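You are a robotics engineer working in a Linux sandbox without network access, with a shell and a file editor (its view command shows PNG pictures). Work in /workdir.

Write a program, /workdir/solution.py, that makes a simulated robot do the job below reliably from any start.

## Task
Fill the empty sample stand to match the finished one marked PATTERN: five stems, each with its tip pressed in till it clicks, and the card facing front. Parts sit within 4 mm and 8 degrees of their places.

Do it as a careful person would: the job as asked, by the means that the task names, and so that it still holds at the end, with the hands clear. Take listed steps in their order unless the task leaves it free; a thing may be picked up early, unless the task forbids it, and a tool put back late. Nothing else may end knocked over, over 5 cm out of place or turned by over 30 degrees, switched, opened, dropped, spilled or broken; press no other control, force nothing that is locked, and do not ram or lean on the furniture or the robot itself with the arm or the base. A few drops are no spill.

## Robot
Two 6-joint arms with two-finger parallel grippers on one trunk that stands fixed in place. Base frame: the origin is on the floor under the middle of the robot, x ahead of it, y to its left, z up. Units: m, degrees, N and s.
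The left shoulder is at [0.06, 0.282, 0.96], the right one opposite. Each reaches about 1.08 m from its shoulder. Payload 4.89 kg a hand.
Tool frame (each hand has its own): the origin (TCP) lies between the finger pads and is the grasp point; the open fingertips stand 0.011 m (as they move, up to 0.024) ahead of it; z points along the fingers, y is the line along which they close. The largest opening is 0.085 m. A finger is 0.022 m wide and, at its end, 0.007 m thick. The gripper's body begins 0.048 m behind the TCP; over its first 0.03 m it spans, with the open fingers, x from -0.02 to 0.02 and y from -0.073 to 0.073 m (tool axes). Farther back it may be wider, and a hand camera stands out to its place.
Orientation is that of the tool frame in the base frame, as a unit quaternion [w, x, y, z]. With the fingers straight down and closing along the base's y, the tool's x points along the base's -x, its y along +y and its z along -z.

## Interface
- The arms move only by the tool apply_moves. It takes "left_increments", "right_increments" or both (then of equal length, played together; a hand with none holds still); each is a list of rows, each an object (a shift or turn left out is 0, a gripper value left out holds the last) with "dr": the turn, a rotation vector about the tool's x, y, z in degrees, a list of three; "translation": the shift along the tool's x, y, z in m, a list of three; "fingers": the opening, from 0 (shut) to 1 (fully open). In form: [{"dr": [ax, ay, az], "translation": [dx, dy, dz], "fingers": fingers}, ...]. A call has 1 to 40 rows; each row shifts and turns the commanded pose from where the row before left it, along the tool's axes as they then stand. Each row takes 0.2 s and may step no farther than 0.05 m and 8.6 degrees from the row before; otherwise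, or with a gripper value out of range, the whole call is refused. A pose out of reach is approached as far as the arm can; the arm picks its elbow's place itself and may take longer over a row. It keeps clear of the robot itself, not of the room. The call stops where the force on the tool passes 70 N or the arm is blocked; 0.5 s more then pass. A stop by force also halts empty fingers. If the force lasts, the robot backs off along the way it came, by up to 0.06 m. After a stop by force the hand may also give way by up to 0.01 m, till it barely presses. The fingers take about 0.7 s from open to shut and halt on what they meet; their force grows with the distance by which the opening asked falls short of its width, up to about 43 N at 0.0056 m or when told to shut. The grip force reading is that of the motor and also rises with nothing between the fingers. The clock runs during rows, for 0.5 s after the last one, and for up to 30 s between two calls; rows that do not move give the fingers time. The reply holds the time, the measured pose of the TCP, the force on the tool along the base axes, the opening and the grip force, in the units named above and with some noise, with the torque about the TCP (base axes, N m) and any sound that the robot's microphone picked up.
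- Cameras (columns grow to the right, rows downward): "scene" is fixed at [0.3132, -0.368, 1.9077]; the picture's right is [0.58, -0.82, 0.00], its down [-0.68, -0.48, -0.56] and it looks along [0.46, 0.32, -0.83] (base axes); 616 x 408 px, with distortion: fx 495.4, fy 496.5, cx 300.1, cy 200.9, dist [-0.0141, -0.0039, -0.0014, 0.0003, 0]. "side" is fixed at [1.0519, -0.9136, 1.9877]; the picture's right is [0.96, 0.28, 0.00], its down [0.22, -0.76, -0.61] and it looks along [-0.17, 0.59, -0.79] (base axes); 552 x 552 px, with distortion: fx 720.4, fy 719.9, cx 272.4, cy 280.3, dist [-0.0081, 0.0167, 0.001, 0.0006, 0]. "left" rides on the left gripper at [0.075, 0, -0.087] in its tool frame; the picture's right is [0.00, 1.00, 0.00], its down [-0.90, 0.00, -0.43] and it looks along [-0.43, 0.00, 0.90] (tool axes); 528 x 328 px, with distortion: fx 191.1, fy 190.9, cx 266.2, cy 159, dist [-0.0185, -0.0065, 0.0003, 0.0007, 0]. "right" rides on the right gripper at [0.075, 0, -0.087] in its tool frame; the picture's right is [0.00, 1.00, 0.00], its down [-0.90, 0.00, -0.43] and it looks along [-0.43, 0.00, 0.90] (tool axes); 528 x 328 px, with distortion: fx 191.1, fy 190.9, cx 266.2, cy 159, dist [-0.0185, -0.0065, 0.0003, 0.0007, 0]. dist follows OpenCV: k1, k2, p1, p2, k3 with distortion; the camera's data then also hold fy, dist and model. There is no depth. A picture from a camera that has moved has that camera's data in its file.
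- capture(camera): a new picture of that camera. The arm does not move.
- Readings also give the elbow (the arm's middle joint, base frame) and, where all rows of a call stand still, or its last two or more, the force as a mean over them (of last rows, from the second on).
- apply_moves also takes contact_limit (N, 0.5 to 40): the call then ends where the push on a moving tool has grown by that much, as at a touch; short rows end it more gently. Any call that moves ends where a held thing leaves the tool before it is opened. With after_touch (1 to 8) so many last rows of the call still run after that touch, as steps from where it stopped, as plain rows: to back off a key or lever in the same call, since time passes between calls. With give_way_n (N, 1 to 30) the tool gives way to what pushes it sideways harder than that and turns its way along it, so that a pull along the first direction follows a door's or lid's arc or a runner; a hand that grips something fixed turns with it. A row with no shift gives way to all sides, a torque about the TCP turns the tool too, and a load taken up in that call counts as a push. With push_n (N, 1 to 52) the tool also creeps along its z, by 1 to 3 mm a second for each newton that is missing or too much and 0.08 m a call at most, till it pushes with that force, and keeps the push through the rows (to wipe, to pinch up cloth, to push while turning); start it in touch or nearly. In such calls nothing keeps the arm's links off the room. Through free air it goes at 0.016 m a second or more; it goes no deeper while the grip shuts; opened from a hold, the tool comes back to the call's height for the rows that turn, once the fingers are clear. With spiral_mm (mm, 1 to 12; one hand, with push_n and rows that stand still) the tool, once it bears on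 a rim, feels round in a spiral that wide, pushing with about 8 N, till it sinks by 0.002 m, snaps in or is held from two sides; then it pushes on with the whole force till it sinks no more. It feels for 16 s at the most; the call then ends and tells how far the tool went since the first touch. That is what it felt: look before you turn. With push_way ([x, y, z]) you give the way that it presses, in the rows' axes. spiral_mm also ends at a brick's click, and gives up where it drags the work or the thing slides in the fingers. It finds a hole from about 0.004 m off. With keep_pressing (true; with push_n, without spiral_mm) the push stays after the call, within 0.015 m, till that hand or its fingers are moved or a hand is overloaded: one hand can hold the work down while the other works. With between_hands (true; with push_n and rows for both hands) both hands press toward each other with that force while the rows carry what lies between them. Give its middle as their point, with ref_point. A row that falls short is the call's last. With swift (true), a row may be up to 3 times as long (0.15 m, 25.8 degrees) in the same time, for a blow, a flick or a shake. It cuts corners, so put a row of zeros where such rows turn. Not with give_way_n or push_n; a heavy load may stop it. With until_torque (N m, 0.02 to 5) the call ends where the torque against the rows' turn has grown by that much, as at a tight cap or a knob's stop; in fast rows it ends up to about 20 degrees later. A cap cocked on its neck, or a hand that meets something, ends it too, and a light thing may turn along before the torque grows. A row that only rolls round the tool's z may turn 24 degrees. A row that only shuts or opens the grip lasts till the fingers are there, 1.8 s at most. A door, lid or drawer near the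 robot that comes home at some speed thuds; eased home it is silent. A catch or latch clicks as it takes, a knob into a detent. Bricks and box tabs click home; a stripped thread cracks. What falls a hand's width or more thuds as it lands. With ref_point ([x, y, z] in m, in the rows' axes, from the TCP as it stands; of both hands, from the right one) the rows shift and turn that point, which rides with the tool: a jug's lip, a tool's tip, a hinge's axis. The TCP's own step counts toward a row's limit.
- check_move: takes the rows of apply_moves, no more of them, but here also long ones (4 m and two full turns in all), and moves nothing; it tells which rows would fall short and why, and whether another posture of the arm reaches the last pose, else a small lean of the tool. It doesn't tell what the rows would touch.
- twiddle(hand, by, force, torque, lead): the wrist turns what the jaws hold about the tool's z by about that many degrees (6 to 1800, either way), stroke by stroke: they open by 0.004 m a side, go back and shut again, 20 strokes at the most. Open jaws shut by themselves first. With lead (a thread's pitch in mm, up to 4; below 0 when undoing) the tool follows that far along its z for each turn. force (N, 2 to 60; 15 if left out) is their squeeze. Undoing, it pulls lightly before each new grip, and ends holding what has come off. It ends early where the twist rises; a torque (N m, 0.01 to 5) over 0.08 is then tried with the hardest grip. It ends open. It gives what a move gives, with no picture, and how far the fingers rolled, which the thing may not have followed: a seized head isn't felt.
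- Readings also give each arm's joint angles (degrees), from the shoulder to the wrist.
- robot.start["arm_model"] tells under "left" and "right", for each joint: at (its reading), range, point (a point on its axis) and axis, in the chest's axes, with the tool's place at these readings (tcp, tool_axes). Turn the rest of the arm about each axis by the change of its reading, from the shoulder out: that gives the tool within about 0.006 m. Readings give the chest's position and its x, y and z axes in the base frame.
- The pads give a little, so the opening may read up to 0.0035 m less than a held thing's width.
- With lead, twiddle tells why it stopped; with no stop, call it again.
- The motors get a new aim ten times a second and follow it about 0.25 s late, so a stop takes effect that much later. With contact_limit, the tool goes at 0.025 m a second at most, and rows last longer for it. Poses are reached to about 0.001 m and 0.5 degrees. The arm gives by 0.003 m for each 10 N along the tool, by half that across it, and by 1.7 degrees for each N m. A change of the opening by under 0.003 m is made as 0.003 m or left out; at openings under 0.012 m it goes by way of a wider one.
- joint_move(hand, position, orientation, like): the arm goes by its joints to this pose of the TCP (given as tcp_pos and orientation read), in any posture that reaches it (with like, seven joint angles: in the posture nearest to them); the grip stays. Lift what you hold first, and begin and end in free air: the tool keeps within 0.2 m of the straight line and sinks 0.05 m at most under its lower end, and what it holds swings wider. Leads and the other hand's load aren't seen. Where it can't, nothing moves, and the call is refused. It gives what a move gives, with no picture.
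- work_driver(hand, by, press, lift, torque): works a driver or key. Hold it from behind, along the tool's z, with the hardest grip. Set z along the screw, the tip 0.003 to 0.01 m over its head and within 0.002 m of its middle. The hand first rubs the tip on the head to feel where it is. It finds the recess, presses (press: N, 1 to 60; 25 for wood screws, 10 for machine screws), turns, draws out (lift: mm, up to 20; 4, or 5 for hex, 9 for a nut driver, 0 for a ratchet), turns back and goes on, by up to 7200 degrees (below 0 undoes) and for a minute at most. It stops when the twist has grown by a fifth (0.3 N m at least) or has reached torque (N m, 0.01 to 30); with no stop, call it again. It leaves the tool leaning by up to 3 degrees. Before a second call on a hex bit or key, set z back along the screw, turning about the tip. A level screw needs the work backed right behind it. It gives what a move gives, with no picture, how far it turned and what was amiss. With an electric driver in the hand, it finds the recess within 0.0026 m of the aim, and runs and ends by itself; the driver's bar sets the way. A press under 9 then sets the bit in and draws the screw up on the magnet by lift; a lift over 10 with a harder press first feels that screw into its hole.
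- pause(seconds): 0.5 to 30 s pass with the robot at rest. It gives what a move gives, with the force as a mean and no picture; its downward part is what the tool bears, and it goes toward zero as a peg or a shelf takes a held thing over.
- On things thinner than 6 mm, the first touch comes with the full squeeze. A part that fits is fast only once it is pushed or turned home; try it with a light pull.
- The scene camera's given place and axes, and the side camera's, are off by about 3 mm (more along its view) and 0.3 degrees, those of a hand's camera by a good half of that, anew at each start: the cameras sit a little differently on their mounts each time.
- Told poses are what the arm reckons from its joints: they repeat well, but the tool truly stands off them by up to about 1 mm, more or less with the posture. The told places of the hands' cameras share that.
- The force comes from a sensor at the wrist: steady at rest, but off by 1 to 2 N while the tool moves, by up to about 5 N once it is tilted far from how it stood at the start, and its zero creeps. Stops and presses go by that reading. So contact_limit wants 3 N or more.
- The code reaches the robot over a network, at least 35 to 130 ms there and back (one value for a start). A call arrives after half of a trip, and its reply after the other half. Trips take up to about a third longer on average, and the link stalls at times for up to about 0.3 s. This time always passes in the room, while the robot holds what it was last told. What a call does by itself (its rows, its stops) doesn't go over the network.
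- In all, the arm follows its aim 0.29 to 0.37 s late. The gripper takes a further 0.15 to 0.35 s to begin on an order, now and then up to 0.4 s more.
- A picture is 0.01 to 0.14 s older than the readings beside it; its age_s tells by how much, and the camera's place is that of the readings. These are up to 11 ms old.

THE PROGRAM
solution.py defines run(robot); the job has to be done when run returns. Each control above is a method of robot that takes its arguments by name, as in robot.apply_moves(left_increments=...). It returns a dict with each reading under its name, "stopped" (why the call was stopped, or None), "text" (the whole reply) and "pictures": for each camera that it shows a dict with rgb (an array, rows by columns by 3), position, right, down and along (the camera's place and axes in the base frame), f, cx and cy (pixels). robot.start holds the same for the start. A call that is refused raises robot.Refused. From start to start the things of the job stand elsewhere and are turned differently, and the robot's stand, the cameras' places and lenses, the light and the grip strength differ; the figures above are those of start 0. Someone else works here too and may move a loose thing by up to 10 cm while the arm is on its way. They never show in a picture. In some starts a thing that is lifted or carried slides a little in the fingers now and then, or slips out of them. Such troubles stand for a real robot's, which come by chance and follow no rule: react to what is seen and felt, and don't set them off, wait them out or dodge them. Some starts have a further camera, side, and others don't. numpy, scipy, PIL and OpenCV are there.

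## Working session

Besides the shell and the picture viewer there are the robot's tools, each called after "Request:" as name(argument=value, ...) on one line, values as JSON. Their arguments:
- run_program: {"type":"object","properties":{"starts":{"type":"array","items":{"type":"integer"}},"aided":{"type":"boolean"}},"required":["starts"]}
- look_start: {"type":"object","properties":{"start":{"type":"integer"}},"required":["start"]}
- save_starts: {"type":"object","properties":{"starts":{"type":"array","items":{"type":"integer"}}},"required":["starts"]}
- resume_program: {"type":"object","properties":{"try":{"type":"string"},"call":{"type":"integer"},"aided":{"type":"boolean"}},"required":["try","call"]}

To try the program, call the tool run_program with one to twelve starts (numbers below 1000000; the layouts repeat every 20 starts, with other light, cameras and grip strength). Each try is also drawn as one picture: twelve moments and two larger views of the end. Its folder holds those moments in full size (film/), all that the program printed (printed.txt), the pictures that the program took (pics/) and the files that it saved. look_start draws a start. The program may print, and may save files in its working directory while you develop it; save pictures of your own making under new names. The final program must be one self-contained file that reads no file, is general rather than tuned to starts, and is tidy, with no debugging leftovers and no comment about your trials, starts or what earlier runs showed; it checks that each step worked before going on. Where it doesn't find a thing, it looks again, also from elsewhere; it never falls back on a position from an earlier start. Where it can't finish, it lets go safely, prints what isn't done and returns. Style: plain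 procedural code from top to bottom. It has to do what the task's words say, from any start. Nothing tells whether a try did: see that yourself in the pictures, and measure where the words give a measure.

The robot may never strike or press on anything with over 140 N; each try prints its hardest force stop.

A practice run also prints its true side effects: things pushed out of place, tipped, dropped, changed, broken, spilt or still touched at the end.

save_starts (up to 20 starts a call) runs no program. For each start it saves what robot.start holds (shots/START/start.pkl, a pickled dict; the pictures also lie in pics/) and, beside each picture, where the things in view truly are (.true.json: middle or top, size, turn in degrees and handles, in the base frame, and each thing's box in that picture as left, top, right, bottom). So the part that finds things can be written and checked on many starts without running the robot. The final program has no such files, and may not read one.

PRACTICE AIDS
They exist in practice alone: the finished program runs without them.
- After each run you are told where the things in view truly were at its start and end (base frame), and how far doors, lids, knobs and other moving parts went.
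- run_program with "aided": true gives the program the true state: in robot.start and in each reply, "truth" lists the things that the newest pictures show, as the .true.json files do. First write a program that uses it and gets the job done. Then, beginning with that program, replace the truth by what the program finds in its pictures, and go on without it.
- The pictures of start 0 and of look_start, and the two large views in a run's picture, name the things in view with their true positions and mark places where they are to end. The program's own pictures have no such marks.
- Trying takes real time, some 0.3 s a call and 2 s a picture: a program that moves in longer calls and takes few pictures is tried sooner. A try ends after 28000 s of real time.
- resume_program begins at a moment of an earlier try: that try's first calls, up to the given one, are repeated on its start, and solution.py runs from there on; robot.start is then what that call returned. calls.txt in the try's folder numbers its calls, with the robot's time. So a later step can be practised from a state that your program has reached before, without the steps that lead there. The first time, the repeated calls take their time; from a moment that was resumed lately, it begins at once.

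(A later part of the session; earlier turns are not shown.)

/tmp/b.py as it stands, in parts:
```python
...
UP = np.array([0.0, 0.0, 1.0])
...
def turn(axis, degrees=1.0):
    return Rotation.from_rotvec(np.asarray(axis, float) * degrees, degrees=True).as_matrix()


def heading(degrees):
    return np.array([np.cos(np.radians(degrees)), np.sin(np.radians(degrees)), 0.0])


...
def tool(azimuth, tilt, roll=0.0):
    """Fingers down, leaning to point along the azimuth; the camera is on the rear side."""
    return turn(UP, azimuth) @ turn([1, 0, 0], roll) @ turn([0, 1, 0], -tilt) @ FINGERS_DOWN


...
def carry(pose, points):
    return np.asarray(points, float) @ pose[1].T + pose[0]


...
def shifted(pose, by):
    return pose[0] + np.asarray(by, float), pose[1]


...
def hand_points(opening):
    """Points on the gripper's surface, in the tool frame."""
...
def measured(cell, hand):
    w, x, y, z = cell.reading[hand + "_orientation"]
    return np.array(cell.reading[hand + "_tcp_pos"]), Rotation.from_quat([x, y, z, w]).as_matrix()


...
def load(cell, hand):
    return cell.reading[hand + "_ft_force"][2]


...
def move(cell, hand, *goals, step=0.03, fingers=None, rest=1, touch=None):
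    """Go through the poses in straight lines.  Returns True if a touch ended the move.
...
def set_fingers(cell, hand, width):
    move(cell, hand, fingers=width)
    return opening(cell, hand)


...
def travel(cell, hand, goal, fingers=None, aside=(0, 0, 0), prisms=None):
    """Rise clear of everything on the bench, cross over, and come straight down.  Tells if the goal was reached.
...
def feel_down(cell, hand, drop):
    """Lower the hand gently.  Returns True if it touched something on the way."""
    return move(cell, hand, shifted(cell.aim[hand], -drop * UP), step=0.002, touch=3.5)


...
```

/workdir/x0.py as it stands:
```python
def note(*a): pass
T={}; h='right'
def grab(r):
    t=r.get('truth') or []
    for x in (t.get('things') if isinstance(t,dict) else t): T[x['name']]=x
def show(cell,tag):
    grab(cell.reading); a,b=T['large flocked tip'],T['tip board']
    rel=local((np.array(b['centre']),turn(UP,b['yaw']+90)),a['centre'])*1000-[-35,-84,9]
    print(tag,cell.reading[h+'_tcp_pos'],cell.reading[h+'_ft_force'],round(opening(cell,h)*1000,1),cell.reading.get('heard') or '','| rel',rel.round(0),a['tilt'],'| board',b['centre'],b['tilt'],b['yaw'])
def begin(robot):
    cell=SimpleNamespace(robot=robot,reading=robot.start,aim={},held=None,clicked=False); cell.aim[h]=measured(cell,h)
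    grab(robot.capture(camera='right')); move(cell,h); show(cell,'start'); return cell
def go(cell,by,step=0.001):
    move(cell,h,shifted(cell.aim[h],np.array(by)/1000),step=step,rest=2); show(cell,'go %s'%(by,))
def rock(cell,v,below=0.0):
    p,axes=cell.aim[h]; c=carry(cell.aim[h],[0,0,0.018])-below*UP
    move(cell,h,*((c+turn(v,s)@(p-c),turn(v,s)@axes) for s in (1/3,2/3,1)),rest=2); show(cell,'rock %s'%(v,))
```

```bash
cd /workdir; cat >> x0.py <<'E'
def hole():
    b=T['tip board']; return carry((np.array(b['centre']),turn(UP,b['yaw']+90)),[-.035,-.084,0])*[1,1,0]
def regrip(cell,az,off=(0,0),tilt=40,lift=True):
    set_fingers(cell,h,0.024)
    sin,cos=np.sin(np.radians(tilt)),np.cos(np.radians(tilt)); room=0.778-0.764-0.0015
    deep=np.clip((room-0.011*sin)/cos,0.004,0.007); bp=[max(0.011-(room-deep*cos)/sin,-0.002),0,0.024-deep]
    axes=tool(az,tilt); pose=hole()+[off[0]/1000,off[1]/1000,0.778]-axes@bp,axes
    move(cell,h,shifted(cell.aim[h],0.03*UP),shifted(pose,0.03*UP),pose,step=0.008,rest=2)
    set_fingers(cell,h,0); show(cell,'grip az %d off %s'%(az,off))
    if lift:
        go(cell,[0,0,5],0.003); free=T['tip board']['centre'][2]<0.7655; go(cell,[0,0,-4.5],0.003); return free
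E
cat > x1.py <<'E'
def run(robot):
    cell=begin(robot)
    for az,off in ((60,(0,0)),(-60,(0,0)),(0,(0,3)),(0,(0,-3)),(80,(2,0)),(0,(-4,0))):
        if regrip(cell,az,off): break
    set_fingers(cell,h,0.024); show(cell,'end')
E
cat /tmp/b.py x0.py x1.py > solution.py
```

```text
(no output)
```

Request:
resume_program(try="047_start1020", call=288, aided=true)

```text
start 1020: the program ran to its end; ended at 714 s after 33 calls; force stops 0; side effects: none; picture: runs/051_start1020/film.png
truly, at the start (base frame, m): empty sample stand middle [0.857, -0.108, 0.765], turned -82.0 degrees; header card middle [0.906, -0.38, 0.808], turned -90.0 degrees; pink sample stem middle [0.748, 0.11, 0.784], turned -94.0 degrees; white sample stem middle [0.758, 0.248, 0.784], turned -94.0 degrees; blue sample stem middle [0.744, 0.064, 0.784], turned -94.0 degrees; gold sample stem middle [0.755, 0.202, 0.784], turned -94.0 degrees; green sample stem middle [0.751, 0.156, 0.784], turned -94.0 degrees; mascara brush middle [0.938, -0.151, 0.754], turned 152.0 degrees; silicone tip middle [0.759, -0.403, 0.756], turned -20.0 degrees; large flocked tip middle [0.828, -0.464, 0.775], turned 117.0 degrees; lip brush middle [0.769, -0.099, 0.754], turned -172.0 degrees; stem board middle [0.751, 0.156, 0.756], turned -94.0 degrees; tip board middle [0.866, -0.38, 0.765], turned -90.0 degrees
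truly, at the end (base frame, m): empty sample stand middle [0.858, -0.108, 0.765], turned -83.0 degrees; header card middle [0.916, -0.397, 0.808], turned -93.0 degrees; pink sample stem middle [0.834, -0.027, 0.785], turned -129.0 degrees; white sample stem middle [0.839, -0.068, 0.785], turned -101.0 degrees; blue sample stem middle [0.844, -0.11, 0.785], turned -102.0 degrees; gold sample stem middle [0.85, -0.152, 0.785], turned -103.0 degrees; green sample stem middle [0.854, -0.193, 0.785], turned -103.0 degrees; mascara brush middle [0.834, -0.027, 0.824], turned -153.0 degrees; silicone tip middle [0.839, -0.068, 0.821], turned -119.0 degrees; large flocked tip middle [0.836, -0.477, 0.774], turned 107.0 degrees; steel ball tip middle [0.841, -0.394, 0.771], turned -94.0 degrees; lip brush middle [0.769, -0.099, 0.754], turned -172.0 degrees; tip board middle [0.876, -0.395, 0.765], turned -93.0 degrees; finished wand middle [1.047, -0.397, 0.763], turned 96.0 degrees; finished wand middle [1.047, -0.364, 0.763], turned 92.0 degrees; parts tray middle [1.05, -0.4, 0.767], turned -92.0 degrees
start [0.8214, -0.4652, 0.7911] [1.6, -0.5, -0.4] 9.5  | rel [-3.  1.  1.] 2 | board [0.866, -0.382, 0.765] 0 -90.0
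grip az 60 off (0, 0) [0.8261, -0.4754, 0.7904] [0.9, 1.1, -0.8] 9.9  | rel [-3.  2.  1.] 1 | board [0.869, -0.382, 0.765] 0 -89.0
go [0, 0, 5] [0.8262, -0.4751, 0.795] [2.0, 1.6, -5.1] 9.9  | rel [-3.  2.  3.] 1 | board [0.867, -0.384, 0.767] 1 -89.0
go [0, 0, -4.5] [0.8257, -0.475, 0.7909] [1.1, 0.6, -2.4] 9.9  | rel [-3.  2.  1.] 0 | board [0.866, -0.388, 0.765] 0 -90.0
grip az -60 off (0, 0) [0.8255, -0.4625, 0.7916] [1.6, -0.2, 1.1] 9.1  | rel [-5.  3.  0.] 1 | board [0.869, -0.388, 0.765] 0 -89.0
go [0, 0, 5] [0.8257, -0.4628, 0.7949] [2.1, 0.3, -2.5] 9.1  | rel [-5.  3.  2.] 2 | board [0.869, -0.387, 0.767] 2 -90.0
go [0, 0, -4.5] [0.8257, -0.4629, 0.7916] [2.1, -0.5, 1.0] 9.1  | rel [-7.  3.  0.] 0 | board [0.871, -0.386, 0.765] 0 -91.0
grip az 0 off (0, 3) [0.8234, -0.4663, 0.791] [1.0, 0.6, -0.3] 9.5  | rel [-1.  3.  0.] 3 | board [0.872, -0.386, 0.765] 0 -92.0
go [0, 0, 5] [0.8238, -0.466, 0.7947] [1.1, 1.1, -4.2] 9.5  | rel [-1.  3.  2.] 2 | board [0.875, -0.388, 0.766] 2 -95.0
go [0, 0, -4.5] [0.8239, -0.4666, 0.7924] [1.6, 0.3, 1.8] 9.5  | rel [-2.  3.  0.] 0 | board [0.875, -0.389, 0.765] 0 -95.0
grip az 0 off (0, -3) [0.8222, -0.4719, 0.7914] [1.7, 1.9, 0.2] 9.9  | rel [-2.  3.  0.] 0 | board [0.874, -0.394, 0.765] 0 -94.0
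go [0, 0, 5] [0.823, -0.4727, 0.7946] [1.6, 0.1, -3.9] 9.9  | rel [-0.  3.  2.] 0 | board [0.873, -0.394, 0.767] 1 -94.0
go [0, 0, -4.5] [0.8224, -0.4726, 0.7913] [1.5, 1.1, -2.0] 9.9  | rel [-1.  3.  0.] 0 | board [0.873, -0.394, 0.765] 0 -94.0
grip az 80 off (2, 0) [0.8325, -0.4859, 0.7908] [-0.2, 0.5, -0.5] 9.9  | rel [-2.  3.  1.] 0 | board [0.875, -0.394, 0.765] 0 -93.0
go [0, 0, 5] [0.833, -0.486, 0.7953] [-0.4, 0.5, -3.8] 9.9  | rel [-2.  2.  1.] 2 | board [0.876, -0.394, 0.766] 1 -93.0
go [0, 0, -4.5] [0.8329, -0.4859, 0.7934] [-1.0, 0.9, 3.5] 9.9  | rel [-2.  2.  0.] 1 | board [0.876, -0.394, 0.765] 0 -93.0
grip az 0 off (-4, 0) [0.8219, -0.4754, 0.7908] [2.2, 1.3, -0.1] 9.5  | rel [-2.  2.  0.] 1 | board [0.876, -0.395, 0.765] 0 -93.0
go [0, 0, 5] [0.8229, -0.4761, 0.7951] [1.3, 1.2, -4.4] 9.5  | rel [-1.  1.  3.] 1 | board [0.876, -0.395, 0.767] 1 -93.0
go [0, 0, -4.5] [0.8225, -0.4765, 0.7909] [1.3, 0.0, -2.7] 9.5  | rel [-2.  2.  0.] 1 | board [0.876, -0.396, 0.765] 0 -93.0
end [0.8218, -0.4758, 0.7917] [1.3, 0.9, -0.8] 23.9  | rel [-1.  0.  0.] 0 | board [0.876, -0.395, 0.765] 0 -93.0
```

```bash
cd /workdir; cat >> x0.py <<'E'
def jiggle(cell,rows,tag,**k):
    cell.reading=cell.robot.apply_moves(right_increments=rows,**k); cell.aim[h]=measured(cell,h) if cell.reading['stopped'] else cell.aim[h]
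    show(cell,tag+' tipz %s %s'%(T['large flocked tip']['centre'][2],cell.reading['stopped'] or ''))
def sh(cell,v): return {'translation':(np.array(v)/1000@cell.aim[h][1]).round(4).tolist()}
E
cat > x1.py <<'E'
def run(robot):
    cell=begin(robot); go(cell,[0,0,9],0.003)
    for _ in range(2):
        cell.reading=robot.pause(seconds=20); show(cell,'pause tipz %s'%T['large flocked tip']['centre'][2])
    for v in ([2,0,0],[0,2,0],[0,0,2],[0,0,4]):
        a,b=sh(cell,v),sh(cell,-np.array(v))
        jiggle(cell,[a,b,b,a]*9+[{}]*2 if v[2]==0 else [a,b]*18+[{}]*2,'jig %s'%v)
    move(cell,h); show(cell,'tipz %s'%T['large flocked tip']['centre'][2])
E
cat /tmp/b.py x0.py x1.py > solution.py
```

```text
(no output)
```

Request:
resume_program(try="047_start1020", call=288, aided=true)

```text
start 1020: the program ran to its end; ended at 718 s after 10 calls; force stops 0; side effects: head flock is still touched; picture: runs/052_start1020/film.png
truly, at the start (base frame, m): empty sample stand middle [0.857, -0.108, 0.765], turned -82.0 degrees; header card middle [0.906, -0.38, 0.808], turned -90.0 degrees; pink sample stem middle [0.748, 0.11, 0.784], turned -94.0 degrees; white sample stem middle [0.758, 0.248, 0.784], turned -94.0 degrees; blue sample stem middle [0.744, 0.064, 0.784], turned -94.0 degrees; gold sample stem middle [0.755, 0.202, 0.784], turned -94.0 degrees; green sample stem middle [0.751, 0.156, 0.784], turned -94.0 degrees; mascara brush middle [0.938, -0.151, 0.754], turned 152.0 degrees; silicone tip middle [0.759, -0.403, 0.756], turned -20.0 degrees; large flocked tip middle [0.828, -0.464, 0.775], turned 117.0 degrees; lip brush middle [0.769, -0.099, 0.754], turned -172.0 degrees; stem board middle [0.751, 0.156, 0.756], turned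 -94.0 degrees; tip board middle [0.866, -0.38, 0.765], turned -90.0 degrees
truly, at the end (base frame, m): empty sample stand middle [0.858, -0.108, 0.765], turned -83.0 degrees; header card middle [0.89, -0.373, 0.808], turned -82.0 degrees; pink sample stem middle [0.834, -0.027, 0.785], turned -129.0 degrees; white sample stem middle [0.839, -0.068, 0.785], turned -101.0 degrees; blue sample stem middle [0.844, -0.11, 0.785], turned -102.0 degrees; gold sample stem middle [0.85, -0.152, 0.785], turned -103.0 degrees; green sample stem middle [0.854, -0.193, 0.785], turned -103.0 degrees; mascara brush middle [0.834, -0.027, 0.824], turned -153.0 degrees; silicone tip middle [0.839, -0.068, 0.821], turned -119.0 degrees; large flocked tip middle [0.824, -0.465, 0.774], turned 115.0 degrees; steel ball tip middle [0.815, -0.383, 0.771], turned -82.0 degrees; lip brush middle [0.769, -0.099, 0.754], turned -172.0 degrees; tip board middle [0.85, -0.378, 0.765], turned -82.0 degrees; finished wand middle [1.047, -0.397, 0.763], turned 96.0 degrees; finished wand middle [1.047, -0.364, 0.763], turned 92.0 degrees; parts tray middle [1.05, -0.4, 0.767], turned -92.0 degrees
start [0.8214, -0.4652, 0.7911] [1.7, -0.2, -0.4] 9.5  | rel [-3.  1.  1.] 2 | board [0.866, -0.382, 0.765] 0 -90.0
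go [0, 0, 9] [0.8218, -0.465, 0.7995] [1.5, 1.1, -4.4] 9.5  | rel [-2. -0.  4.] 1 | board [0.866, -0.381, 0.77] 2 -90.0
pause tipz 0.783 [0.8217, -0.465, 0.7994] [1.4, 0.6, -4.4] 9.5  | rel [-2.  1.  5.] 1 | board [0.866, -0.382, 0.769] 2 -90.0
pause tipz 0.783 [0.8217, -0.465, 0.7994] [1.3, 0.7, -3.9] 9.5  | rel [-2.  1.  5.] 1 | board [0.866, -0.382, 0.769] 2 -90.0
jig [2, 0, 0] tipz 0.783  [0.8218, -0.465, 0.7992] [1.6, 0.4, -3.6] 9.5  | rel [-2.  1.  5.] 1 | board [0.865, -0.381, 0.769] 2 -89.0
jig [0, 2, 0] tipz 0.783  [0.8221, -0.4648, 0.7996] [1.8, 1.0, -0.8] 9.5  | rel [-4.  1.  1.] 1 | board [0.852, -0.377, 0.765] 0 -82.0
jig [0, 0, 2] tipz 0.775  [0.8223, -0.465, 0.8007] [-4.5, 1.6, 7.1] 9.1  | rel [-4.  2.  0.] 1 | board [0.851, -0.378, 0.765] 0 -82.0
jig [0, 0, 4] tipz 0.774  [0.8217, -0.4655, 0.8015] [2.4, 0.5, 2.9] 9.1  | rel [-3.  1.  0.] 1 | board [0.85, -0.378, 0.765] 0 -82.0
tipz 0.774 [0.8213, -0.4654, 0.801] [1.1, -0.2, 2.4] 9.1  | rel [-3.  1.  0.] 0 | board [0.85, -0.378, 0.765] 0 -82.0
```

```bash
cd /workdir; cat >> x0.py <<'E'
def wag(cell,az,amp):
    p,axes=cell.aim[h]; c=carry(cell.aim[h],[0,0,0.018])*[1,1,0]+0.762*UP; v=heading(az)
    for angles in ([1/3,2/3,1],[2/3,1/3,0,-1/3,-2/3,-1],[-2/3,-1/3,0]):
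        move(cell,h,*((c+turn(v,s*amp)@(p-c),turn(v,s*amp)@axes) for s in angles),rest=1); show(cell,'wag %d'%(amp*angles[-1]))
E
cat > x1.py <<'E'
def run(robot):
    cell=begin(robot)
    for az in (75,0):
        regrip(cell,az,(-3,0),lift=False)
        for amp in (10,18):
            wag(cell,az,amp)
            go(cell,[0,0,5],0.003); free=T['tip board']['centre'][2]<0.7655; go(cell,[0,0,-4.5],0.003)
            if free: break
        if free: break
    set_fingers(cell,h,0.024); show(cell,'end')
E
cat /tmp/b.py x0.py x1.py > solution.py
```

```text
(no output)
```

Request:
resume_program(try="047_start1020", call=288, aided=true)

```text
start 1020: the program ran to its end; ended at 660 s after 11 calls; force stops 0; side effects: none; picture: runs/053_start1020/film.png
truly, at the start (base frame, m): empty sample stand middle [0.857, -0.108, 0.765], turned -82.0 degrees; header card middle [0.906, -0.38, 0.808], turned -90.0 degrees; pink sample stem middle [0.748, 0.11, 0.784], turned -94.0 degrees; white sample stem middle [0.758, 0.248, 0.784], turned -94.0 degrees; blue sample stem middle [0.744, 0.064, 0.784], turned -94.0 degrees; gold sample stem middle [0.755, 0.202, 0.784], turned -94.0 degrees; green sample stem middle [0.751, 0.156, 0.784], turned -94.0 degrees; mascara brush middle [0.938, -0.151, 0.754], turned 152.0 degrees; silicone tip middle [0.759, -0.403, 0.756], turned -20.0 degrees; large flocked tip middle [0.828, -0.464, 0.775], turned 117.0 degrees; lip brush middle [0.769, -0.099, 0.754], turned -172.0 degrees; stem board middle [0.751, 0.156, 0.756], turned -94.0 degrees; tip board middle [0.866, -0.38, 0.765], turned -90.0 degrees
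truly, at the end (base frame, m): empty sample stand middle [0.858, -0.108, 0.765], turned -83.0 degrees; header card middle [0.915, -0.399, 0.808], turned -98.0 degrees; pink sample stem middle [0.834, -0.027, 0.785], turned -129.0 degrees; white sample stem middle [0.839, -0.068, 0.785], turned -101.0 degrees; blue sample stem middle [0.844, -0.11, 0.785], turned -102.0 degrees; gold sample stem middle [0.85, -0.152, 0.785], turned -103.0 degrees; green sample stem middle [0.854, -0.193, 0.785], turned -103.0 degrees; mascara brush middle [0.834, -0.027, 0.824], turned -153.0 degrees; silicone tip middle [0.839, -0.068, 0.821], turned -119.0 degrees; large flocked tip middle [0.826, -0.469, 0.774], turned 109.0 degrees; steel ball tip middle [0.841, -0.393, 0.772], turned -99.0 degrees; lip brush middle [0.769, -0.099, 0.754], turned -172.0 degrees; tip board middle [0.875, -0.394, 0.765], turned -98.0 degrees; finished wand middle [1.047, -0.397, 0.763], turned 96.0 degrees; finished wand middle [1.047, -0.364, 0.763], turned 92.0 degrees; parts tray middle [1.05, -0.4, 0.767], turned -92.0 degrees
start [0.8214, -0.4652, 0.7911] [1.6, 0.0, -0.5] 9.5  | rel [-3.  1.  1.] 2 | board [0.866, -0.382, 0.765] 0 -90.0
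grip az 75 off (-3, 0) [0.8254, -0.4766, 0.7914] [0.2, 1.4, -0.8] 9.9  | rel [-3.  1.  1.] 0 | board [0.867, -0.384, 0.765] 0 -91.0
wag 10 [0.8307, -0.4779, 0.7907] [-3.7, -0.9, 6.8] 9.9  | rel [-3.  0.  1.] 6 | board [0.869, -0.387, 0.765] 0 -91.0
wag -10 [0.8204, -0.4754, 0.7911] [0.9, 1.5, -0.2] 10.3  | rel [-4.  1.  0.] 2 | board [0.867, -0.389, 0.766] 1 -93.0
wag 0 [0.8249, -0.4767, 0.7902] [-3.1, 0.6, 0.2] 9.5  | rel [-3.  1.  1.] 0 | board [0.871, -0.393, 0.765] 0 -95.0
go [0, 0, 5] [0.8252, -0.4765, 0.795] [1.7, -0.2, -4.0] 9.5  | rel [-3.  1.  1.] 0 | board [0.873, -0.398, 0.765] 0 -97.0
go [0, 0, -4.5] [0.8258, -0.477, 0.7933] [0.6, 1.3, 3.2] 9.5  | rel [-3.  2.  1.] 0 | board [0.874, -0.397, 0.765] 0 -97.0
end [0.8253, -0.4763, 0.7913] [0.6, 0.6, -0.7] 24.3  | rel [-3.  3.  0.] 2 | board [0.875, -0.394, 0.765] 0 -98.0
```

```bash
cd /workdir; cat >> x0.py <<'E'
def coax(cell,az,off=(0,0),tilt=40,push=14):
    set_fingers(cell,h,0.024)
    sin,cos=np.sin(np.radians(tilt)),np.cos(np.radians(tilt)); room=0.778-0.764-0.0015
    deep=np.clip((room-0.011*sin)/cos,0.004,0.007); bp=[max(0.011-(room-deep*cos)/sin,-0.002),0,0.024-deep]
    axes=tool(az,tilt); pose=hole()+[off[0]/1000,off[1]/1000,0.778]-axes@bp,axes
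    move(cell,h,shifted(cell.aim[h],0.03*UP),shifted(pose,0.03*UP),pose,step=0.008,rest=2)
    free=load(cell,h)
    for _ in range(12):
        if press_down2(cell,free)>push: break
    show(cell,'pressing az %d'%az); set_fingers(cell,h,0); show(cell,'shut'); set_fingers(cell,h,0.024); show(cell,'open')
    move(cell,h,pose,step=0.002); show(cell,'up'); set_fingers(cell,h,0)
    go(cell,[0,0,5],0.003); ok=load(cell,h)>free-2; go(cell,[0,0,-4.5],0.003); return ok
def press_down2(cell,free):
    move(cell,h,shifted(cell.aim[h],-0.0012*UP),rest=2); return load(cell,h)-free
E
cat > x1.py <<'E'
def run(robot):
    cell=begin(robot)
    for az in (75,0,-60):
        if coax(cell,az): break
    set_fingers(cell,h,0.024); show(cell,'end')
E
cat /tmp/b.py x0.py x1.py > solution.py
```

```text
(no output)
```

Request:
resume_program(try="047_start1020", call=288, aided=true)

```text
start 1020: the program ran to its end; ended at 730 s after 50 calls; force stops 0; side effects: none; picture: runs/054_start1020/film.png
truly, at the start (base frame, m): empty sample stand middle [0.857, -0.108, 0.765], turned -82.0 degrees; header card middle [0.906, -0.38, 0.808], turned -90.0 degrees; pink sample stem middle [0.748, 0.11, 0.784], turned -94.0 degrees; white sample stem middle [0.758, 0.248, 0.784], turned -94.0 degrees; blue sample stem middle [0.744, 0.064, 0.784], turned -94.0 degrees; gold sample stem middle [0.755, 0.202, 0.784], turned -94.0 degrees; green sample stem middle [0.751, 0.156, 0.784], turned -94.0 degrees; mascara brush middle [0.938, -0.151, 0.754], turned 152.0 degrees; silicone tip middle [0.759, -0.403, 0.756], turned -20.0 degrees; large flocked tip middle [0.828, -0.464, 0.775], turned 117.0 degrees; lip brush middle [0.769, -0.099, 0.754], turned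 -172.0 degrees; stem board middle [0.751, 0.156, 0.756], turned -94.0 degrees; tip board middle [0.866, -0.38, 0.765], turned -90.0 degrees
truly, at the end (base frame, m): empty sample stand middle [0.858, -0.108, 0.765], turned -83.0 degrees; header card middle [0.916, -0.393, 0.808], turned -96.0 degrees; pink sample stem middle [0.834, -0.027, 0.785], turned -129.0 degrees; white sample stem middle [0.839, -0.068, 0.785], turned -101.0 degrees; blue sample stem middle [0.844, -0.11, 0.785], turned -102.0 degrees; gold sample stem middle [0.85, -0.152, 0.785], turned -103.0 degrees; green sample stem middle [0.854, -0.193, 0.785], turned -103.0 degrees; mascara brush middle [0.834, -0.027, 0.824], turned -153.0 degrees; silicone tip middle [0.839, -0.068, 0.821], turned -119.0 degrees; large flocked tip middle [0.832, -0.469, 0.774], turned -83.0 degrees; steel ball tip middle [0.841, -0.385, 0.771], turned -94.0 degrees; lip brush middle [0.769, -0.099, 0.754], turned -172.0 degrees; tip board middle [0.876, -0.389, 0.765], turned -96.0 degrees; finished wand middle [1.047, -0.397, 0.763], turned 96.0 degrees; finished wand middle [1.047, -0.364, 0.763], turned 92.0 degrees; parts tray middle [1.05, -0.4, 0.767], turned -92.0 degrees
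start [0.8214, -0.4652, 0.7911] [1.6, -0.5, -0.4] 9.5  | rel [-3.  1.  1.] 2 | board [0.866, -0.382, 0.765] 0 -90.0
pressing az 75 [0.8284, -0.4769, 0.7896] [-2.5, 2.3, 15.7] 24.3  | rel [-1.  4.  1.] 0 | board [0.866, -0.382, 0.765] 0 -90.0
shut [0.8291, -0.478, 0.7895] [-0.2, 0.0, 14.9] 9.5  | rel [-1.  4.  0.] 1 | board [0.868, -0.382, 0.765] 0 -89.0
open [0.8291, -0.478, 0.7895] [0.3, 0.6, -1.0] 23.9  | rel [-1.  4.  1.] 0 | board [0.868, -0.382, 0.765] 0 -89.0
up [0.8288, -0.4769, 0.7905] [0.5, 0.5, -0.8] 23.9  | rel [-1.  4.  1.] 1 | board [0.868, -0.382, 0.765] 0 -89.0
go [0, 0, 5] [0.8285, -0.4771, 0.7949] [0.2, 0.3, -3.2] 9.9  | rel [-1.  4.  2.] 3 | board [0.867, -0.381, 0.767] 1 -89.0
go [0, 0, -4.5] [0.8288, -0.4767, 0.7916] [1.5, 3.6, -4.2] 9.9  | rel [-1.  4.  1.] 0 | board [0.867, -0.384, 0.765] 0 -89.0
pressing az 0 [0.8223, -0.4687, 0.7891] [-0.5, 1.1, 15.1] 23.9  | rel [-1.  2.  0.] 5 | board [0.867, -0.385, 0.765] 0 -90.0
shut [0.822, -0.4686, 0.7894] [0.0, 1.3, 14.5] 9.5  | rel [-1.  3.  0.] 1 | board [0.867, -0.387, 0.765] 0 -90.0
open [0.8217, -0.469, 0.7892] [1.2, -0.7, 1.7] 23.9  | rel [-3.  1.  1.] 1 | board [0.867, -0.388, 0.765] 0 -90.0
up [0.8228, -0.4683, 0.7904] [0.9, 1.0, -0.7] 24.3  | rel [-3.  2.  0.] 5 | board [0.867, -0.388, 0.765] 0 -90.0
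go [0, 0, 5] [0.8228, -0.4684, 0.7947] [0.9, 0.9, -4.3] 9.5  | rel [-3.  2.  3.] 1 | board [0.867, -0.386, 0.767] 1 -90.0
go [0, 0, -4.5] [0.8226, -0.4689, 0.7916] [0.9, 0.3, -0.2] 9.1  | rel [-4.  1.  0.] 1 | board [0.874, -0.39, 0.765] 0 -95.0
pressing az -60 [0.8265, -0.461, 0.7888] [-1.0, -1.4, 16.1] 24.3  | rel [ 5. -1.  0.] 18 | board [0.874, -0.39, 0.765] 0 -96.0
shut [0.8277, -0.4595, 0.7891] [2.8, 0.6, 15.1] 9.9  | rel [-0. -2.  2.] 9 | board [0.878, -0.387, 0.765] 0 -96.0
open [0.828, -0.4592, 0.7891] [1.3, -0.7, -0.1] 23.9  | rel [-0. -1.  0.] 0 | board [0.878, -0.387, 0.765] 0 -96.0
up [0.827, -0.4605, 0.7911] [1.5, -0.6, 0.0] 23.9  | rel [ 1. -1.  0.] 0 | board [0.877, -0.387, 0.765] 0 -96.0
go [0, 0, 5] [0.8267, -0.4607, 0.7957] [1.5, -0.7, -0.4] 9.5  | rel [-0. -0.  6.] 1 | board [0.876, -0.389, 0.765] 0 -96.0
go [0, 0, -4.5] [0.8268, -0.4608, 0.7919] [1.6, -0.5, 0.1] 9.5  | rel [-0. -0.  2.] 1 | board [0.876, -0.389, 0.765] 0 -96.0
end [0.8269, -0.4607, 0.7919] [1.5, -0.3, 0.3] 23.9  | rel [-0. -0.  0.] 0 | board [0.876, -0.389, 0.765] 0 -96.0
```

```bash
cd /workdir; cat >> x0.py <<'E'
def steady(cell,x,y,push):
    g='left'; cell.aim[g]=measured(cell,g); axes=tool(-45,40); pts=hand_points(0.0)@axes.T; low=pts[pts[:,2].argmin()]
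    pose=np.array([x,y,0.764])-axes@[0,0,0.024]*[1,1,0]-low[2]*UP,axes
    travel(cell,g,shifted(pose,0.02*UP),0); feel_down(cell,g,0.026); free=load(cell,g)-3
    for _ in range(20):
        move(cell,g,shifted(cell.aim[g],-0.002*UP),rest=2)
        if load(cell,g)-free>push: break
    print('left',cell.reading['left_tcp_pos'],cell.reading['left_ft_force']); show(cell,'held')
E
cat > x1.py <<'E'
def run(robot):
    cell=begin(robot); steady(cell,0.824,-0.31,28)
    for _ in range(7):
        go(cell,[0,0,2],0.002); print('   tipz',T['large flocked tip']['centre'][2],cell.reading['left_ft_force'])
E
cat /tmp/b.py x0.py x1.py > solution.py
```

```text
(no output)
```

Request:
resume_program(try="047_start1020", call=288, aided=true)

```text
start 1020: the program ran to its end; ended at 677 s after 21 calls; force stops 0; side effects: tip board is still touched; head flock is still touched; picture: runs/055_start1020/film.png
truly, at the start (base frame, m): empty sample stand middle [0.857, -0.108, 0.765], turned -82.0 degrees; header card middle [0.906, -0.38, 0.808], turned -90.0 degrees; pink sample stem middle [0.748, 0.11, 0.784], turned -94.0 degrees; white sample stem middle [0.758, 0.248, 0.784], turned -94.0 degrees; blue sample stem middle [0.744, 0.064, 0.784], turned -94.0 degrees; gold sample stem middle [0.755, 0.202, 0.784], turned -94.0 degrees; green sample stem middle [0.751, 0.156, 0.784], turned -94.0 degrees; mascara brush middle [0.938, -0.151, 0.754], turned 152.0 degrees; silicone tip middle [0.759, -0.403, 0.756], turned -20.0 degrees; large flocked tip middle [0.828, -0.464, 0.775], turned 117.0 degrees; lip brush middle [0.769, -0.099, 0.754], turned -172.0 degrees; stem board middle [0.751, 0.156, 0.756], turned -94.0 degrees; tip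 board middle [0.866, -0.38, 0.765], turned -90.0 degrees
truly, at the end (base frame, m): empty sample stand middle [0.858, -0.108, 0.765], turned -83.0 degrees; header card middle [0.906, -0.379, 0.814], turned -90.0 degrees; pink sample stem middle [0.834, -0.027, 0.785], turned -129.0 degrees; white sample stem middle [0.839, -0.068, 0.785], turned -101.0 degrees; blue sample stem middle [0.844, -0.11, 0.785], turned -102.0 degrees; gold sample stem middle [0.85, -0.152, 0.785], turned -103.0 degrees; green sample stem middle [0.854, -0.193, 0.785], turned -103.0 degrees; mascara brush middle [0.834, -0.027, 0.824], turned -153.0 degrees; silicone tip middle [0.839, -0.068, 0.821], turned -119.0 degrees; large flocked tip middle [0.829, -0.464, 0.787], turned 112.0 degrees; steel ball tip middle [0.831, -0.381, 0.777], turned -90.0 degrees; lip brush middle [0.769, -0.099, 0.754], turned -172.0 degrees; tip board middle [0.866, -0.382, 0.771], turned -90.0 degrees; finished wand middle [1.047, -0.331, 0.763], turned 88.0 degrees; finished wand middle [1.047, -0.397, 0.763], turned 96.0 degrees; finished wand middle [1.047, -0.364, 0.763], turned 92.0 degrees
start [0.8214, -0.4652, 0.7911] [1.6, -0.5, -0.4] 9.5  | rel [-3.  1.  1.] 2 | board [0.866, -0.382, 0.765] 0 -90.0
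left [0.8149, -0.2978, 0.7888] [-8.9, 5.0, 28.9]
held [0.8212, -0.465, 0.7912] [2.8, -0.1, -0.1] 9.5  | rel [-3.  1.  1.] 1 | board [0.866, -0.381, 0.765] 0 -90.0
go [0, 0, 2] [0.8214, -0.465, 0.7916] [2.6, -1.0, -5.4] 9.5  | rel [-3.  1.  1.] 1 | board [0.866, -0.382, 0.765] 0 -90.0
   tipz 0.775 [-8.5, 4.8, 29.1]
go [0, 0, 2] [0.8217, -0.4652, 0.7935] [3.0, -0.4, -8.5] 9.5  | rel [-2.  1.  2.] 0 | board [0.866, -0.382, 0.766] 1 -90.0
   tipz 0.777 [-8.8, 5.0, 29.4]
go [0, 0, 2] [0.8219, -0.4649, 0.7951] [2.2, -0.6, -9.1] 9.5  | rel [-2.  1.  3.] 0 | board [0.866, -0.382, 0.767] 1 -90.0
   tipz 0.779 [-8.5, 4.8, 29.4]
go [0, 0, 2] [0.8218, -0.4653, 0.7978] [2.1, 0.0, -9.1] 9.5  | rel [-2.  1.  4.] 0 | board [0.866, -0.382, 0.768] 2 -90.0
   tipz 0.781 [-7.9, 4.6, 29.8]
go [0, 0, 2] [0.8219, -0.4651, 0.7993] [2.3, 0.3, -9.7] 9.5  | rel [-2.  1.  5.] 0 | board [0.866, -0.382, 0.769] 2 -90.0
   tipz 0.783 [-7.9, 4.7, 30.4]
go [0, 0, 2] [0.8221, -0.465, 0.802] [2.0, 0.7, -9.6] 9.5  | rel [-3.  2.  5.] 0 | board [0.867, -0.382, 0.771] 3 -90.0
   tipz 0.785 [-7.4, 4.9, 31.1]
go [0, 0, 2] [0.8216, -0.4651, 0.8031] [3.5, 1.9, -10.3] 9.5  | rel [-2.  2.  7.] 0 | board [0.866, -0.382, 0.771] 3 -90.0
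   tipz 0.787 [-7.5, 5.2, 31.4]
```

```bash
cd /workdir; cat >> x0.py <<'E'
def claw(cell,az,t0=12,t1=48,bx=-0.004):
    set_fingers(cell,h,0.024); tip=np.array(T['large flocked tip']['centre'])*[1,1,0]
    axes=tool(az,t0); s,c=np.sin(np.radians(t0)),np.cos(np.radians(t0))
    d=(0.0135-(0.011-bx)*s)/c; pose=tip+[0,0,0.778]-axes@[bx,0,0.024-d],axes
    move(cell,h,shifted(cell.aim[h],0.03*UP),shifted(pose,0.03*UP),pose,step=0.008,rest=2); show(cell,'at')
    set_fingers(cell,h,0); show(cell,'shut'); corner=carry(pose,[0.011,0,0.024])
    for t in np.arange(t0+6,t1+1,6):
        axes=tool(az,t); mid=corner+0*UP
        bulge=carry((corner-axes@[0.011,0,0.024],axes),[bx,0,0.024-d])
        p=corner-axes@[0.011,0,0.024]+(tip-bulge)*[1,1,0]-0.0012*UP*(t-t0)/(t1-t0)
        move(cell,h,(p,axes),rest=2); show(cell,'tilt %d tipz %s torque %s'%(t,T['large flocked tip']['centre'][2],cell.reading['right_wrist_torque']))
    go(cell,[0,0,5],0.003); go(cell,[0,0,-4.5],0.003)
E
cat > x1.py <<'E'
def run(robot):
    cell=begin(robot); claw(cell,70); set_fingers(cell,h,0.024); show(cell,'end')
E
cat /tmp/b.py x0.py x1.py > solution.py
```

```text
(no output)
```

Request:
resume_program(try="047_start1020", call=288, aided=true)

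```text
start 1020: the program ran to its end; ended at 662 s after 14 calls; force stops 0; side effects: tip board is still touched; picture: runs/056_start1020/film.png
truly, at the start (base frame, m): empty sample stand middle [0.857, -0.108, 0.765], turned -82.0 degrees; header card middle [0.906, -0.38, 0.808], turned -90.0 degrees; pink sample stem middle [0.748, 0.11, 0.784], turned -94.0 degrees; white sample stem middle [0.758, 0.248, 0.784], turned -94.0 degrees; blue sample stem middle [0.744, 0.064, 0.784], turned -94.0 degrees; gold sample stem middle [0.755, 0.202, 0.784], turned -94.0 degrees; green sample stem middle [0.751, 0.156, 0.784], turned -94.0 degrees; mascara brush middle [0.938, -0.151, 0.754], turned 152.0 degrees; silicone tip middle [0.759, -0.403, 0.756], turned -20.0 degrees; large flocked tip middle [0.828, -0.464, 0.775], turned 117.0 degrees; lip brush middle [0.769, -0.099, 0.754], turned -172.0 degrees; stem board middle [0.751, 0.156, 0.756], turned -94.0 degrees; tip board middle [0.866, -0.38, 0.765], turned -90.0 degrees
truly, at the end (base frame, m): empty sample stand middle [0.858, -0.108, 0.765], turned -83.0 degrees; header card middle [0.931, -0.408, 0.808], turned -106.0 degrees; pink sample stem middle [0.834, -0.027, 0.785], turned -129.0 degrees; white sample stem middle [0.839, -0.068, 0.785], turned -101.0 degrees; blue sample stem middle [0.844, -0.11, 0.785], turned -102.0 degrees; gold sample stem middle [0.85, -0.152, 0.785], turned -103.0 degrees; green sample stem middle [0.854, -0.193, 0.785], turned -103.0 degrees; mascara brush middle [0.834, -0.027, 0.824], turned -153.0 degrees; silicone tip middle [0.839, -0.068, 0.821], turned -119.0 degrees; large flocked tip middle [0.83, -0.466, 0.774], turned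 78.0 degrees; steel ball tip middle [0.857, -0.388, 0.771], turned -106.0 degrees; lip brush middle [0.769, -0.099, 0.754], turned -172.0 degrees; tip board middle [0.891, -0.397, 0.765], turned -106.0 degrees; finished wand middle [1.047, -0.397, 0.763], turned 96.0 degrees; finished wand middle [1.047, -0.364, 0.763], turned 92.0 degrees; parts tray middle [1.05, -0.4, 0.767], turned -92.0 degrees
start [0.8214, -0.4652, 0.7911] [1.6, -0.5, -0.4] 9.5  | rel [-3.  1.  1.] 2 | board [0.866, -0.382, 0.765] 0 -90.0
at [0.8261, -0.4712, 0.7899] [0.9, 0.6, 0.2] 23.9  | rel [-3.  2.  1.] 1 | board [0.866, -0.382, 0.765] 0 -90.0
shut [0.826, -0.471, 0.7901] [1.0, 0.6, -0.3] 9.5  | rel [-3.  1.  1.] 1 | board [0.866, -0.382, 0.765] 0 -90.0
tilt 18 tipz 0.775 torque [0.01, 0.18, 0.14] [0.8257, -0.4721, 0.7904] [-1.0, 0.9, 0.8] 9.5  | rel [-4.  2.  1.] 1 | board [0.867, -0.383, 0.765] 0 -90.0
tilt 24 tipz 0.775 torque [-0.03, 0.01, 0.13] [0.8254, -0.474, 0.7907] [0.9, 1.5, -0.5] 9.5  | rel [-3.  1.  1.] 1 | board [0.867, -0.384, 0.765] 0 -91.0
tilt 30 tipz 0.775 torque [0.0, 0.08, 0.17] [0.8245, -0.4745, 0.7905] [0.4, 1.1, -0.1] 9.5  | rel [-4.  1.  1.] 1 | board [0.867, -0.384, 0.765] 0 -91.0
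tilt 36 tipz 0.775 torque [-0.05, 0.08, 0.17] [0.824, -0.4754, 0.7901] [-0.6, 1.6, -0.6] 9.5  | rel [-3.  2.  1.] 1 | board [0.868, -0.385, 0.765] 0 -92.0
tilt 42 tipz 0.775 torque [0.0, 0.0, 0.14] [0.8244, -0.4767, 0.7894] [1.4, 1.9, 1.6] 9.5  | rel [-3.  1.  1.] 1 | board [0.87, -0.385, 0.765] 0 -93.0
tilt 48 tipz 0.775 torque [0.03, 0.04, 0.21] [0.8237, -0.4774, 0.7886] [-1.1, -0.3, 2.2] 9.5  | rel [-3.  1.  1.] 2 | board [0.87, -0.384, 0.765] 0 -93.0
go [0, 0, 5] [0.8242, -0.4765, 0.7916] [-0.4, 0.4, -4.2] 9.5  | rel [-2.  0.  2.] 0 | board [0.888, -0.396, 0.767] 1 -107.0
go [0, 0, -4.5] [0.8242, -0.4765, 0.7888] [-0.4, 3.0, 2.0] 9.5  | rel [-2.  1.  1.] 1 | board [0.888, -0.397, 0.765] 0 -107.0
end [0.8242, -0.4769, 0.7883] [0.9, 0.1, 0.9] 23.9  | rel [-5.  1.  0.] 21 | board [0.891, -0.397, 0.765] 0 -106.0
```

```bash
cd /workdir && ls && cmp final_v2.py final.py && echo same && cp final_v2.py solution.py && cmp final_v2.py solution.py && wc solution.py && cat chk46.py mont.py
```

```text
a2.py
a3.py
base0.py
card.pkl
cards
cards.pkl
chk46.py
cl.py
cv.py
ds.py
dump.py
dv.py
e.py
e1.py
e10.py
e11.py
e2.py
e200.py
e201.py
e202.py
e203.py
e204.py
e3.py
e4.py
e40.py
e41.py
e42.py
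e43.py
e44.py
e45.py
e46.py
e5.py
e50.py
e51.py
e52.py
e53.py
e54.py
e6.py
e60.py
e61.py
e7.py
e8.py
e9.py
ed1.py
est.py
ev.py
exp0.py
fin.py
final.py
final_v1.py
final_v2.py
first.pkl
fit0.py
fs.py
grab.py
grab2.py
h2.py
h3.py
h4.py
hv.py
lib0.py
lineup.pkl
lu.py
lv.py
lying.pkl
m2.py
mk.log
mk.sh
mkset.log
mkset.py
mont.py
nt.sh
o1.txt
o2.txt
ok.py
pics
pk.py
pv.py
r41.pkl
rp.py
runs
shots
sk.py
slant_044_1001.pkl
slant_044_1009.pkl
slant_044_286.pkl
slant_044_287.pkl
sol030.py
solution.py
src
src_old1
src_old10
src_old11
src_old12
src_old2
src_old3
src_old4
src_old5
src_old6
src_old7
src_old8
src_old9
start0
t1.py
t10.py
t100.py
t101.py
t102.py
t103.py
t104.py
t105.py
t106.py
t107.py
t108.py
t109.py
t11.py
t110.py
t111.py
t112.py
t113.py
t114.py
t115.py
t12.py
t13.py
t14.py
t15.py
t16.py
t17.py
t17b.py
t18.py
t19.py
t2.py
t20.py
t21.py
t22.py
t23.py
t24.py
t25.py
t26.py
t27.py
t28.py
t29.py
t3.py
t30.py
t31.py
t32.py
t33.py
t34.py
t35.py
t36.py
t37.py
t38.py
t4.py
t40.py
t41.py
t42.py
t43.py
t44.py
t45.py
t46.py
t47.py
t48.py
t49.py
t5.py
t50.py
t51.py
t52.py
t53.py
t54.pkl
t54.py
t55.py
t56.py
t56x.py
t57.py
t58.py
t59.py
t6.py
t60.py
t61.py
t62.py
t63.py
t64.py
t65.py
t66.py
t67.py
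t68.py
t69.py
t7.py
t70.py
t71.py
t72.py
t73.py
t74.py
t75.py
t76.out
t76.py
t77.py
t78.py
t8.py
t80.py
t81.py
t82.py
t83.py
t84.py
t85.py
t86.py
t9.py
t90.py
t91.py
t92.py
t93.py
t94.py
t95.py
t96.py
t97.py
t98.py
t99.py
tb.py
tt.py
v
w0.py
w1.py
x0.py
x1.py
same
  2139  13605 104607 solution.py
import numpy as np
# stand(x,y,yaw), card(x,y,z,yaw), five stems, five tips
D={1010:[(.699,-.056,-87),(.721,-.054,.813,-87),[(.681,.027),(.683,-.014),(.686,-.057),(.687,-.099),(.69,-.141)]],
1011:[(.884,.02,-76),(.906,.025,.813,-76),[(.851,.099),(.861,.058),(.871,.017),(.881,-.024),(.891,-.065)]],
1012:[(.769,-.098,-97),(.793,-.1,.813,-97),[(.766,-.013),(.76,-.054),(.754,-.096),(.749,-.137),(.744,-.179)]],
1013:[(.803,-.083,-79),(.825,-.079,.813,-79),[(.773,-.003),(.782,-.044),(.79,-.086),(.798,-.127),(.806,-.168)]],
1014:[(.847,.084,-80),(.872,.089,.813,-80),[(.818,.165),(.826,.124),(.833,.081),(.841,.041),(.849,-.001)]],
1015:[(.684,-.082,-101),(.707,-.088,.813,-101),[(.686,.003),(.678,-.039),(.67,-.08),(.662,-.121),(.653,-.162)]],
1016:[(.8,-.067,-72),(.823,-.059,.813,-72),[(.761,.009),(.774,-.031),(.786,-.071),(.799,-.111),(.812,-.151)]],
1017:[(.849,.046,-77),(.87,.051,.813,-77),[(.816,.125),(.826,.084),(.835,.044),(.844,.002),(.853,-.039)]],
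1018:[(.856,-.116,-105),(.881,-.122,.813,-105),[(.864,-.031),(.853,-.072),(.843,-.113),(.832,-.153),(.821,-.193)]],
1019:[(.791,-.073,-96),(.813,-.075,.813,-96),[(.786,.012),(.782,-.03),(.777,-.072),(.773,-.114),(.769,-.155)]]}
for k,(s,c,st) in D.items():
    a=np.radians(s[2]+90); R=np.array([[np.cos(a),-np.sin(a)],[np.sin(a),np.cos(a)]])
    e=((np.array(c[:2])-s[:2])@R-[.022,0])*1000
    w=max(np.linalg.norm((np.array(p)-s[:2])@R-[-.014,.042*(2-i)]) for i,p in enumerate(st))*1000
    print(k,'card',e.round(1),'worst stem %.1f'%w)
import cv2,glob,json,sys,numpy as np,os
exec(open('chk46.py').read().split('for k,')[0])
ims=[]
for k,(s,c,st) in D.items():
    fs=sorted(glob.glob(f'runs/046_start{k}/pics/*_left.png'),key=lambda f:int(os.path.basename(f).split('_')[0]))
    f=fs[-5]; j=json.load(open(f[:-3]+'json')); im=cv2.imread(f)
    d=np.array([s[0],s[1],0.805])-j['position']; u=j['cx']+j['f']*d@j['right']/(d@j['along']); v=j['cy']+j['f']*d@j['down']/(d@j['along'])
    im=cv2.getRectSubPix(im,(300,170),(float(u),float(v)))[::-1,::-1]; im=cv2.resize(im,None,fx=1.6,fy=1.6,interpolation=cv2.INTER_CUBIC)
    cv2.putText(im,str(k),(4,20),0,0.7,(0,255,255),2); ims.append(im)
ims+= [ims[0]*0]*2
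cv2.imwrite('v/a.png',np.vstack([np.hstack(ims[i:i+3]) for i in range(0,12,3)]))
```

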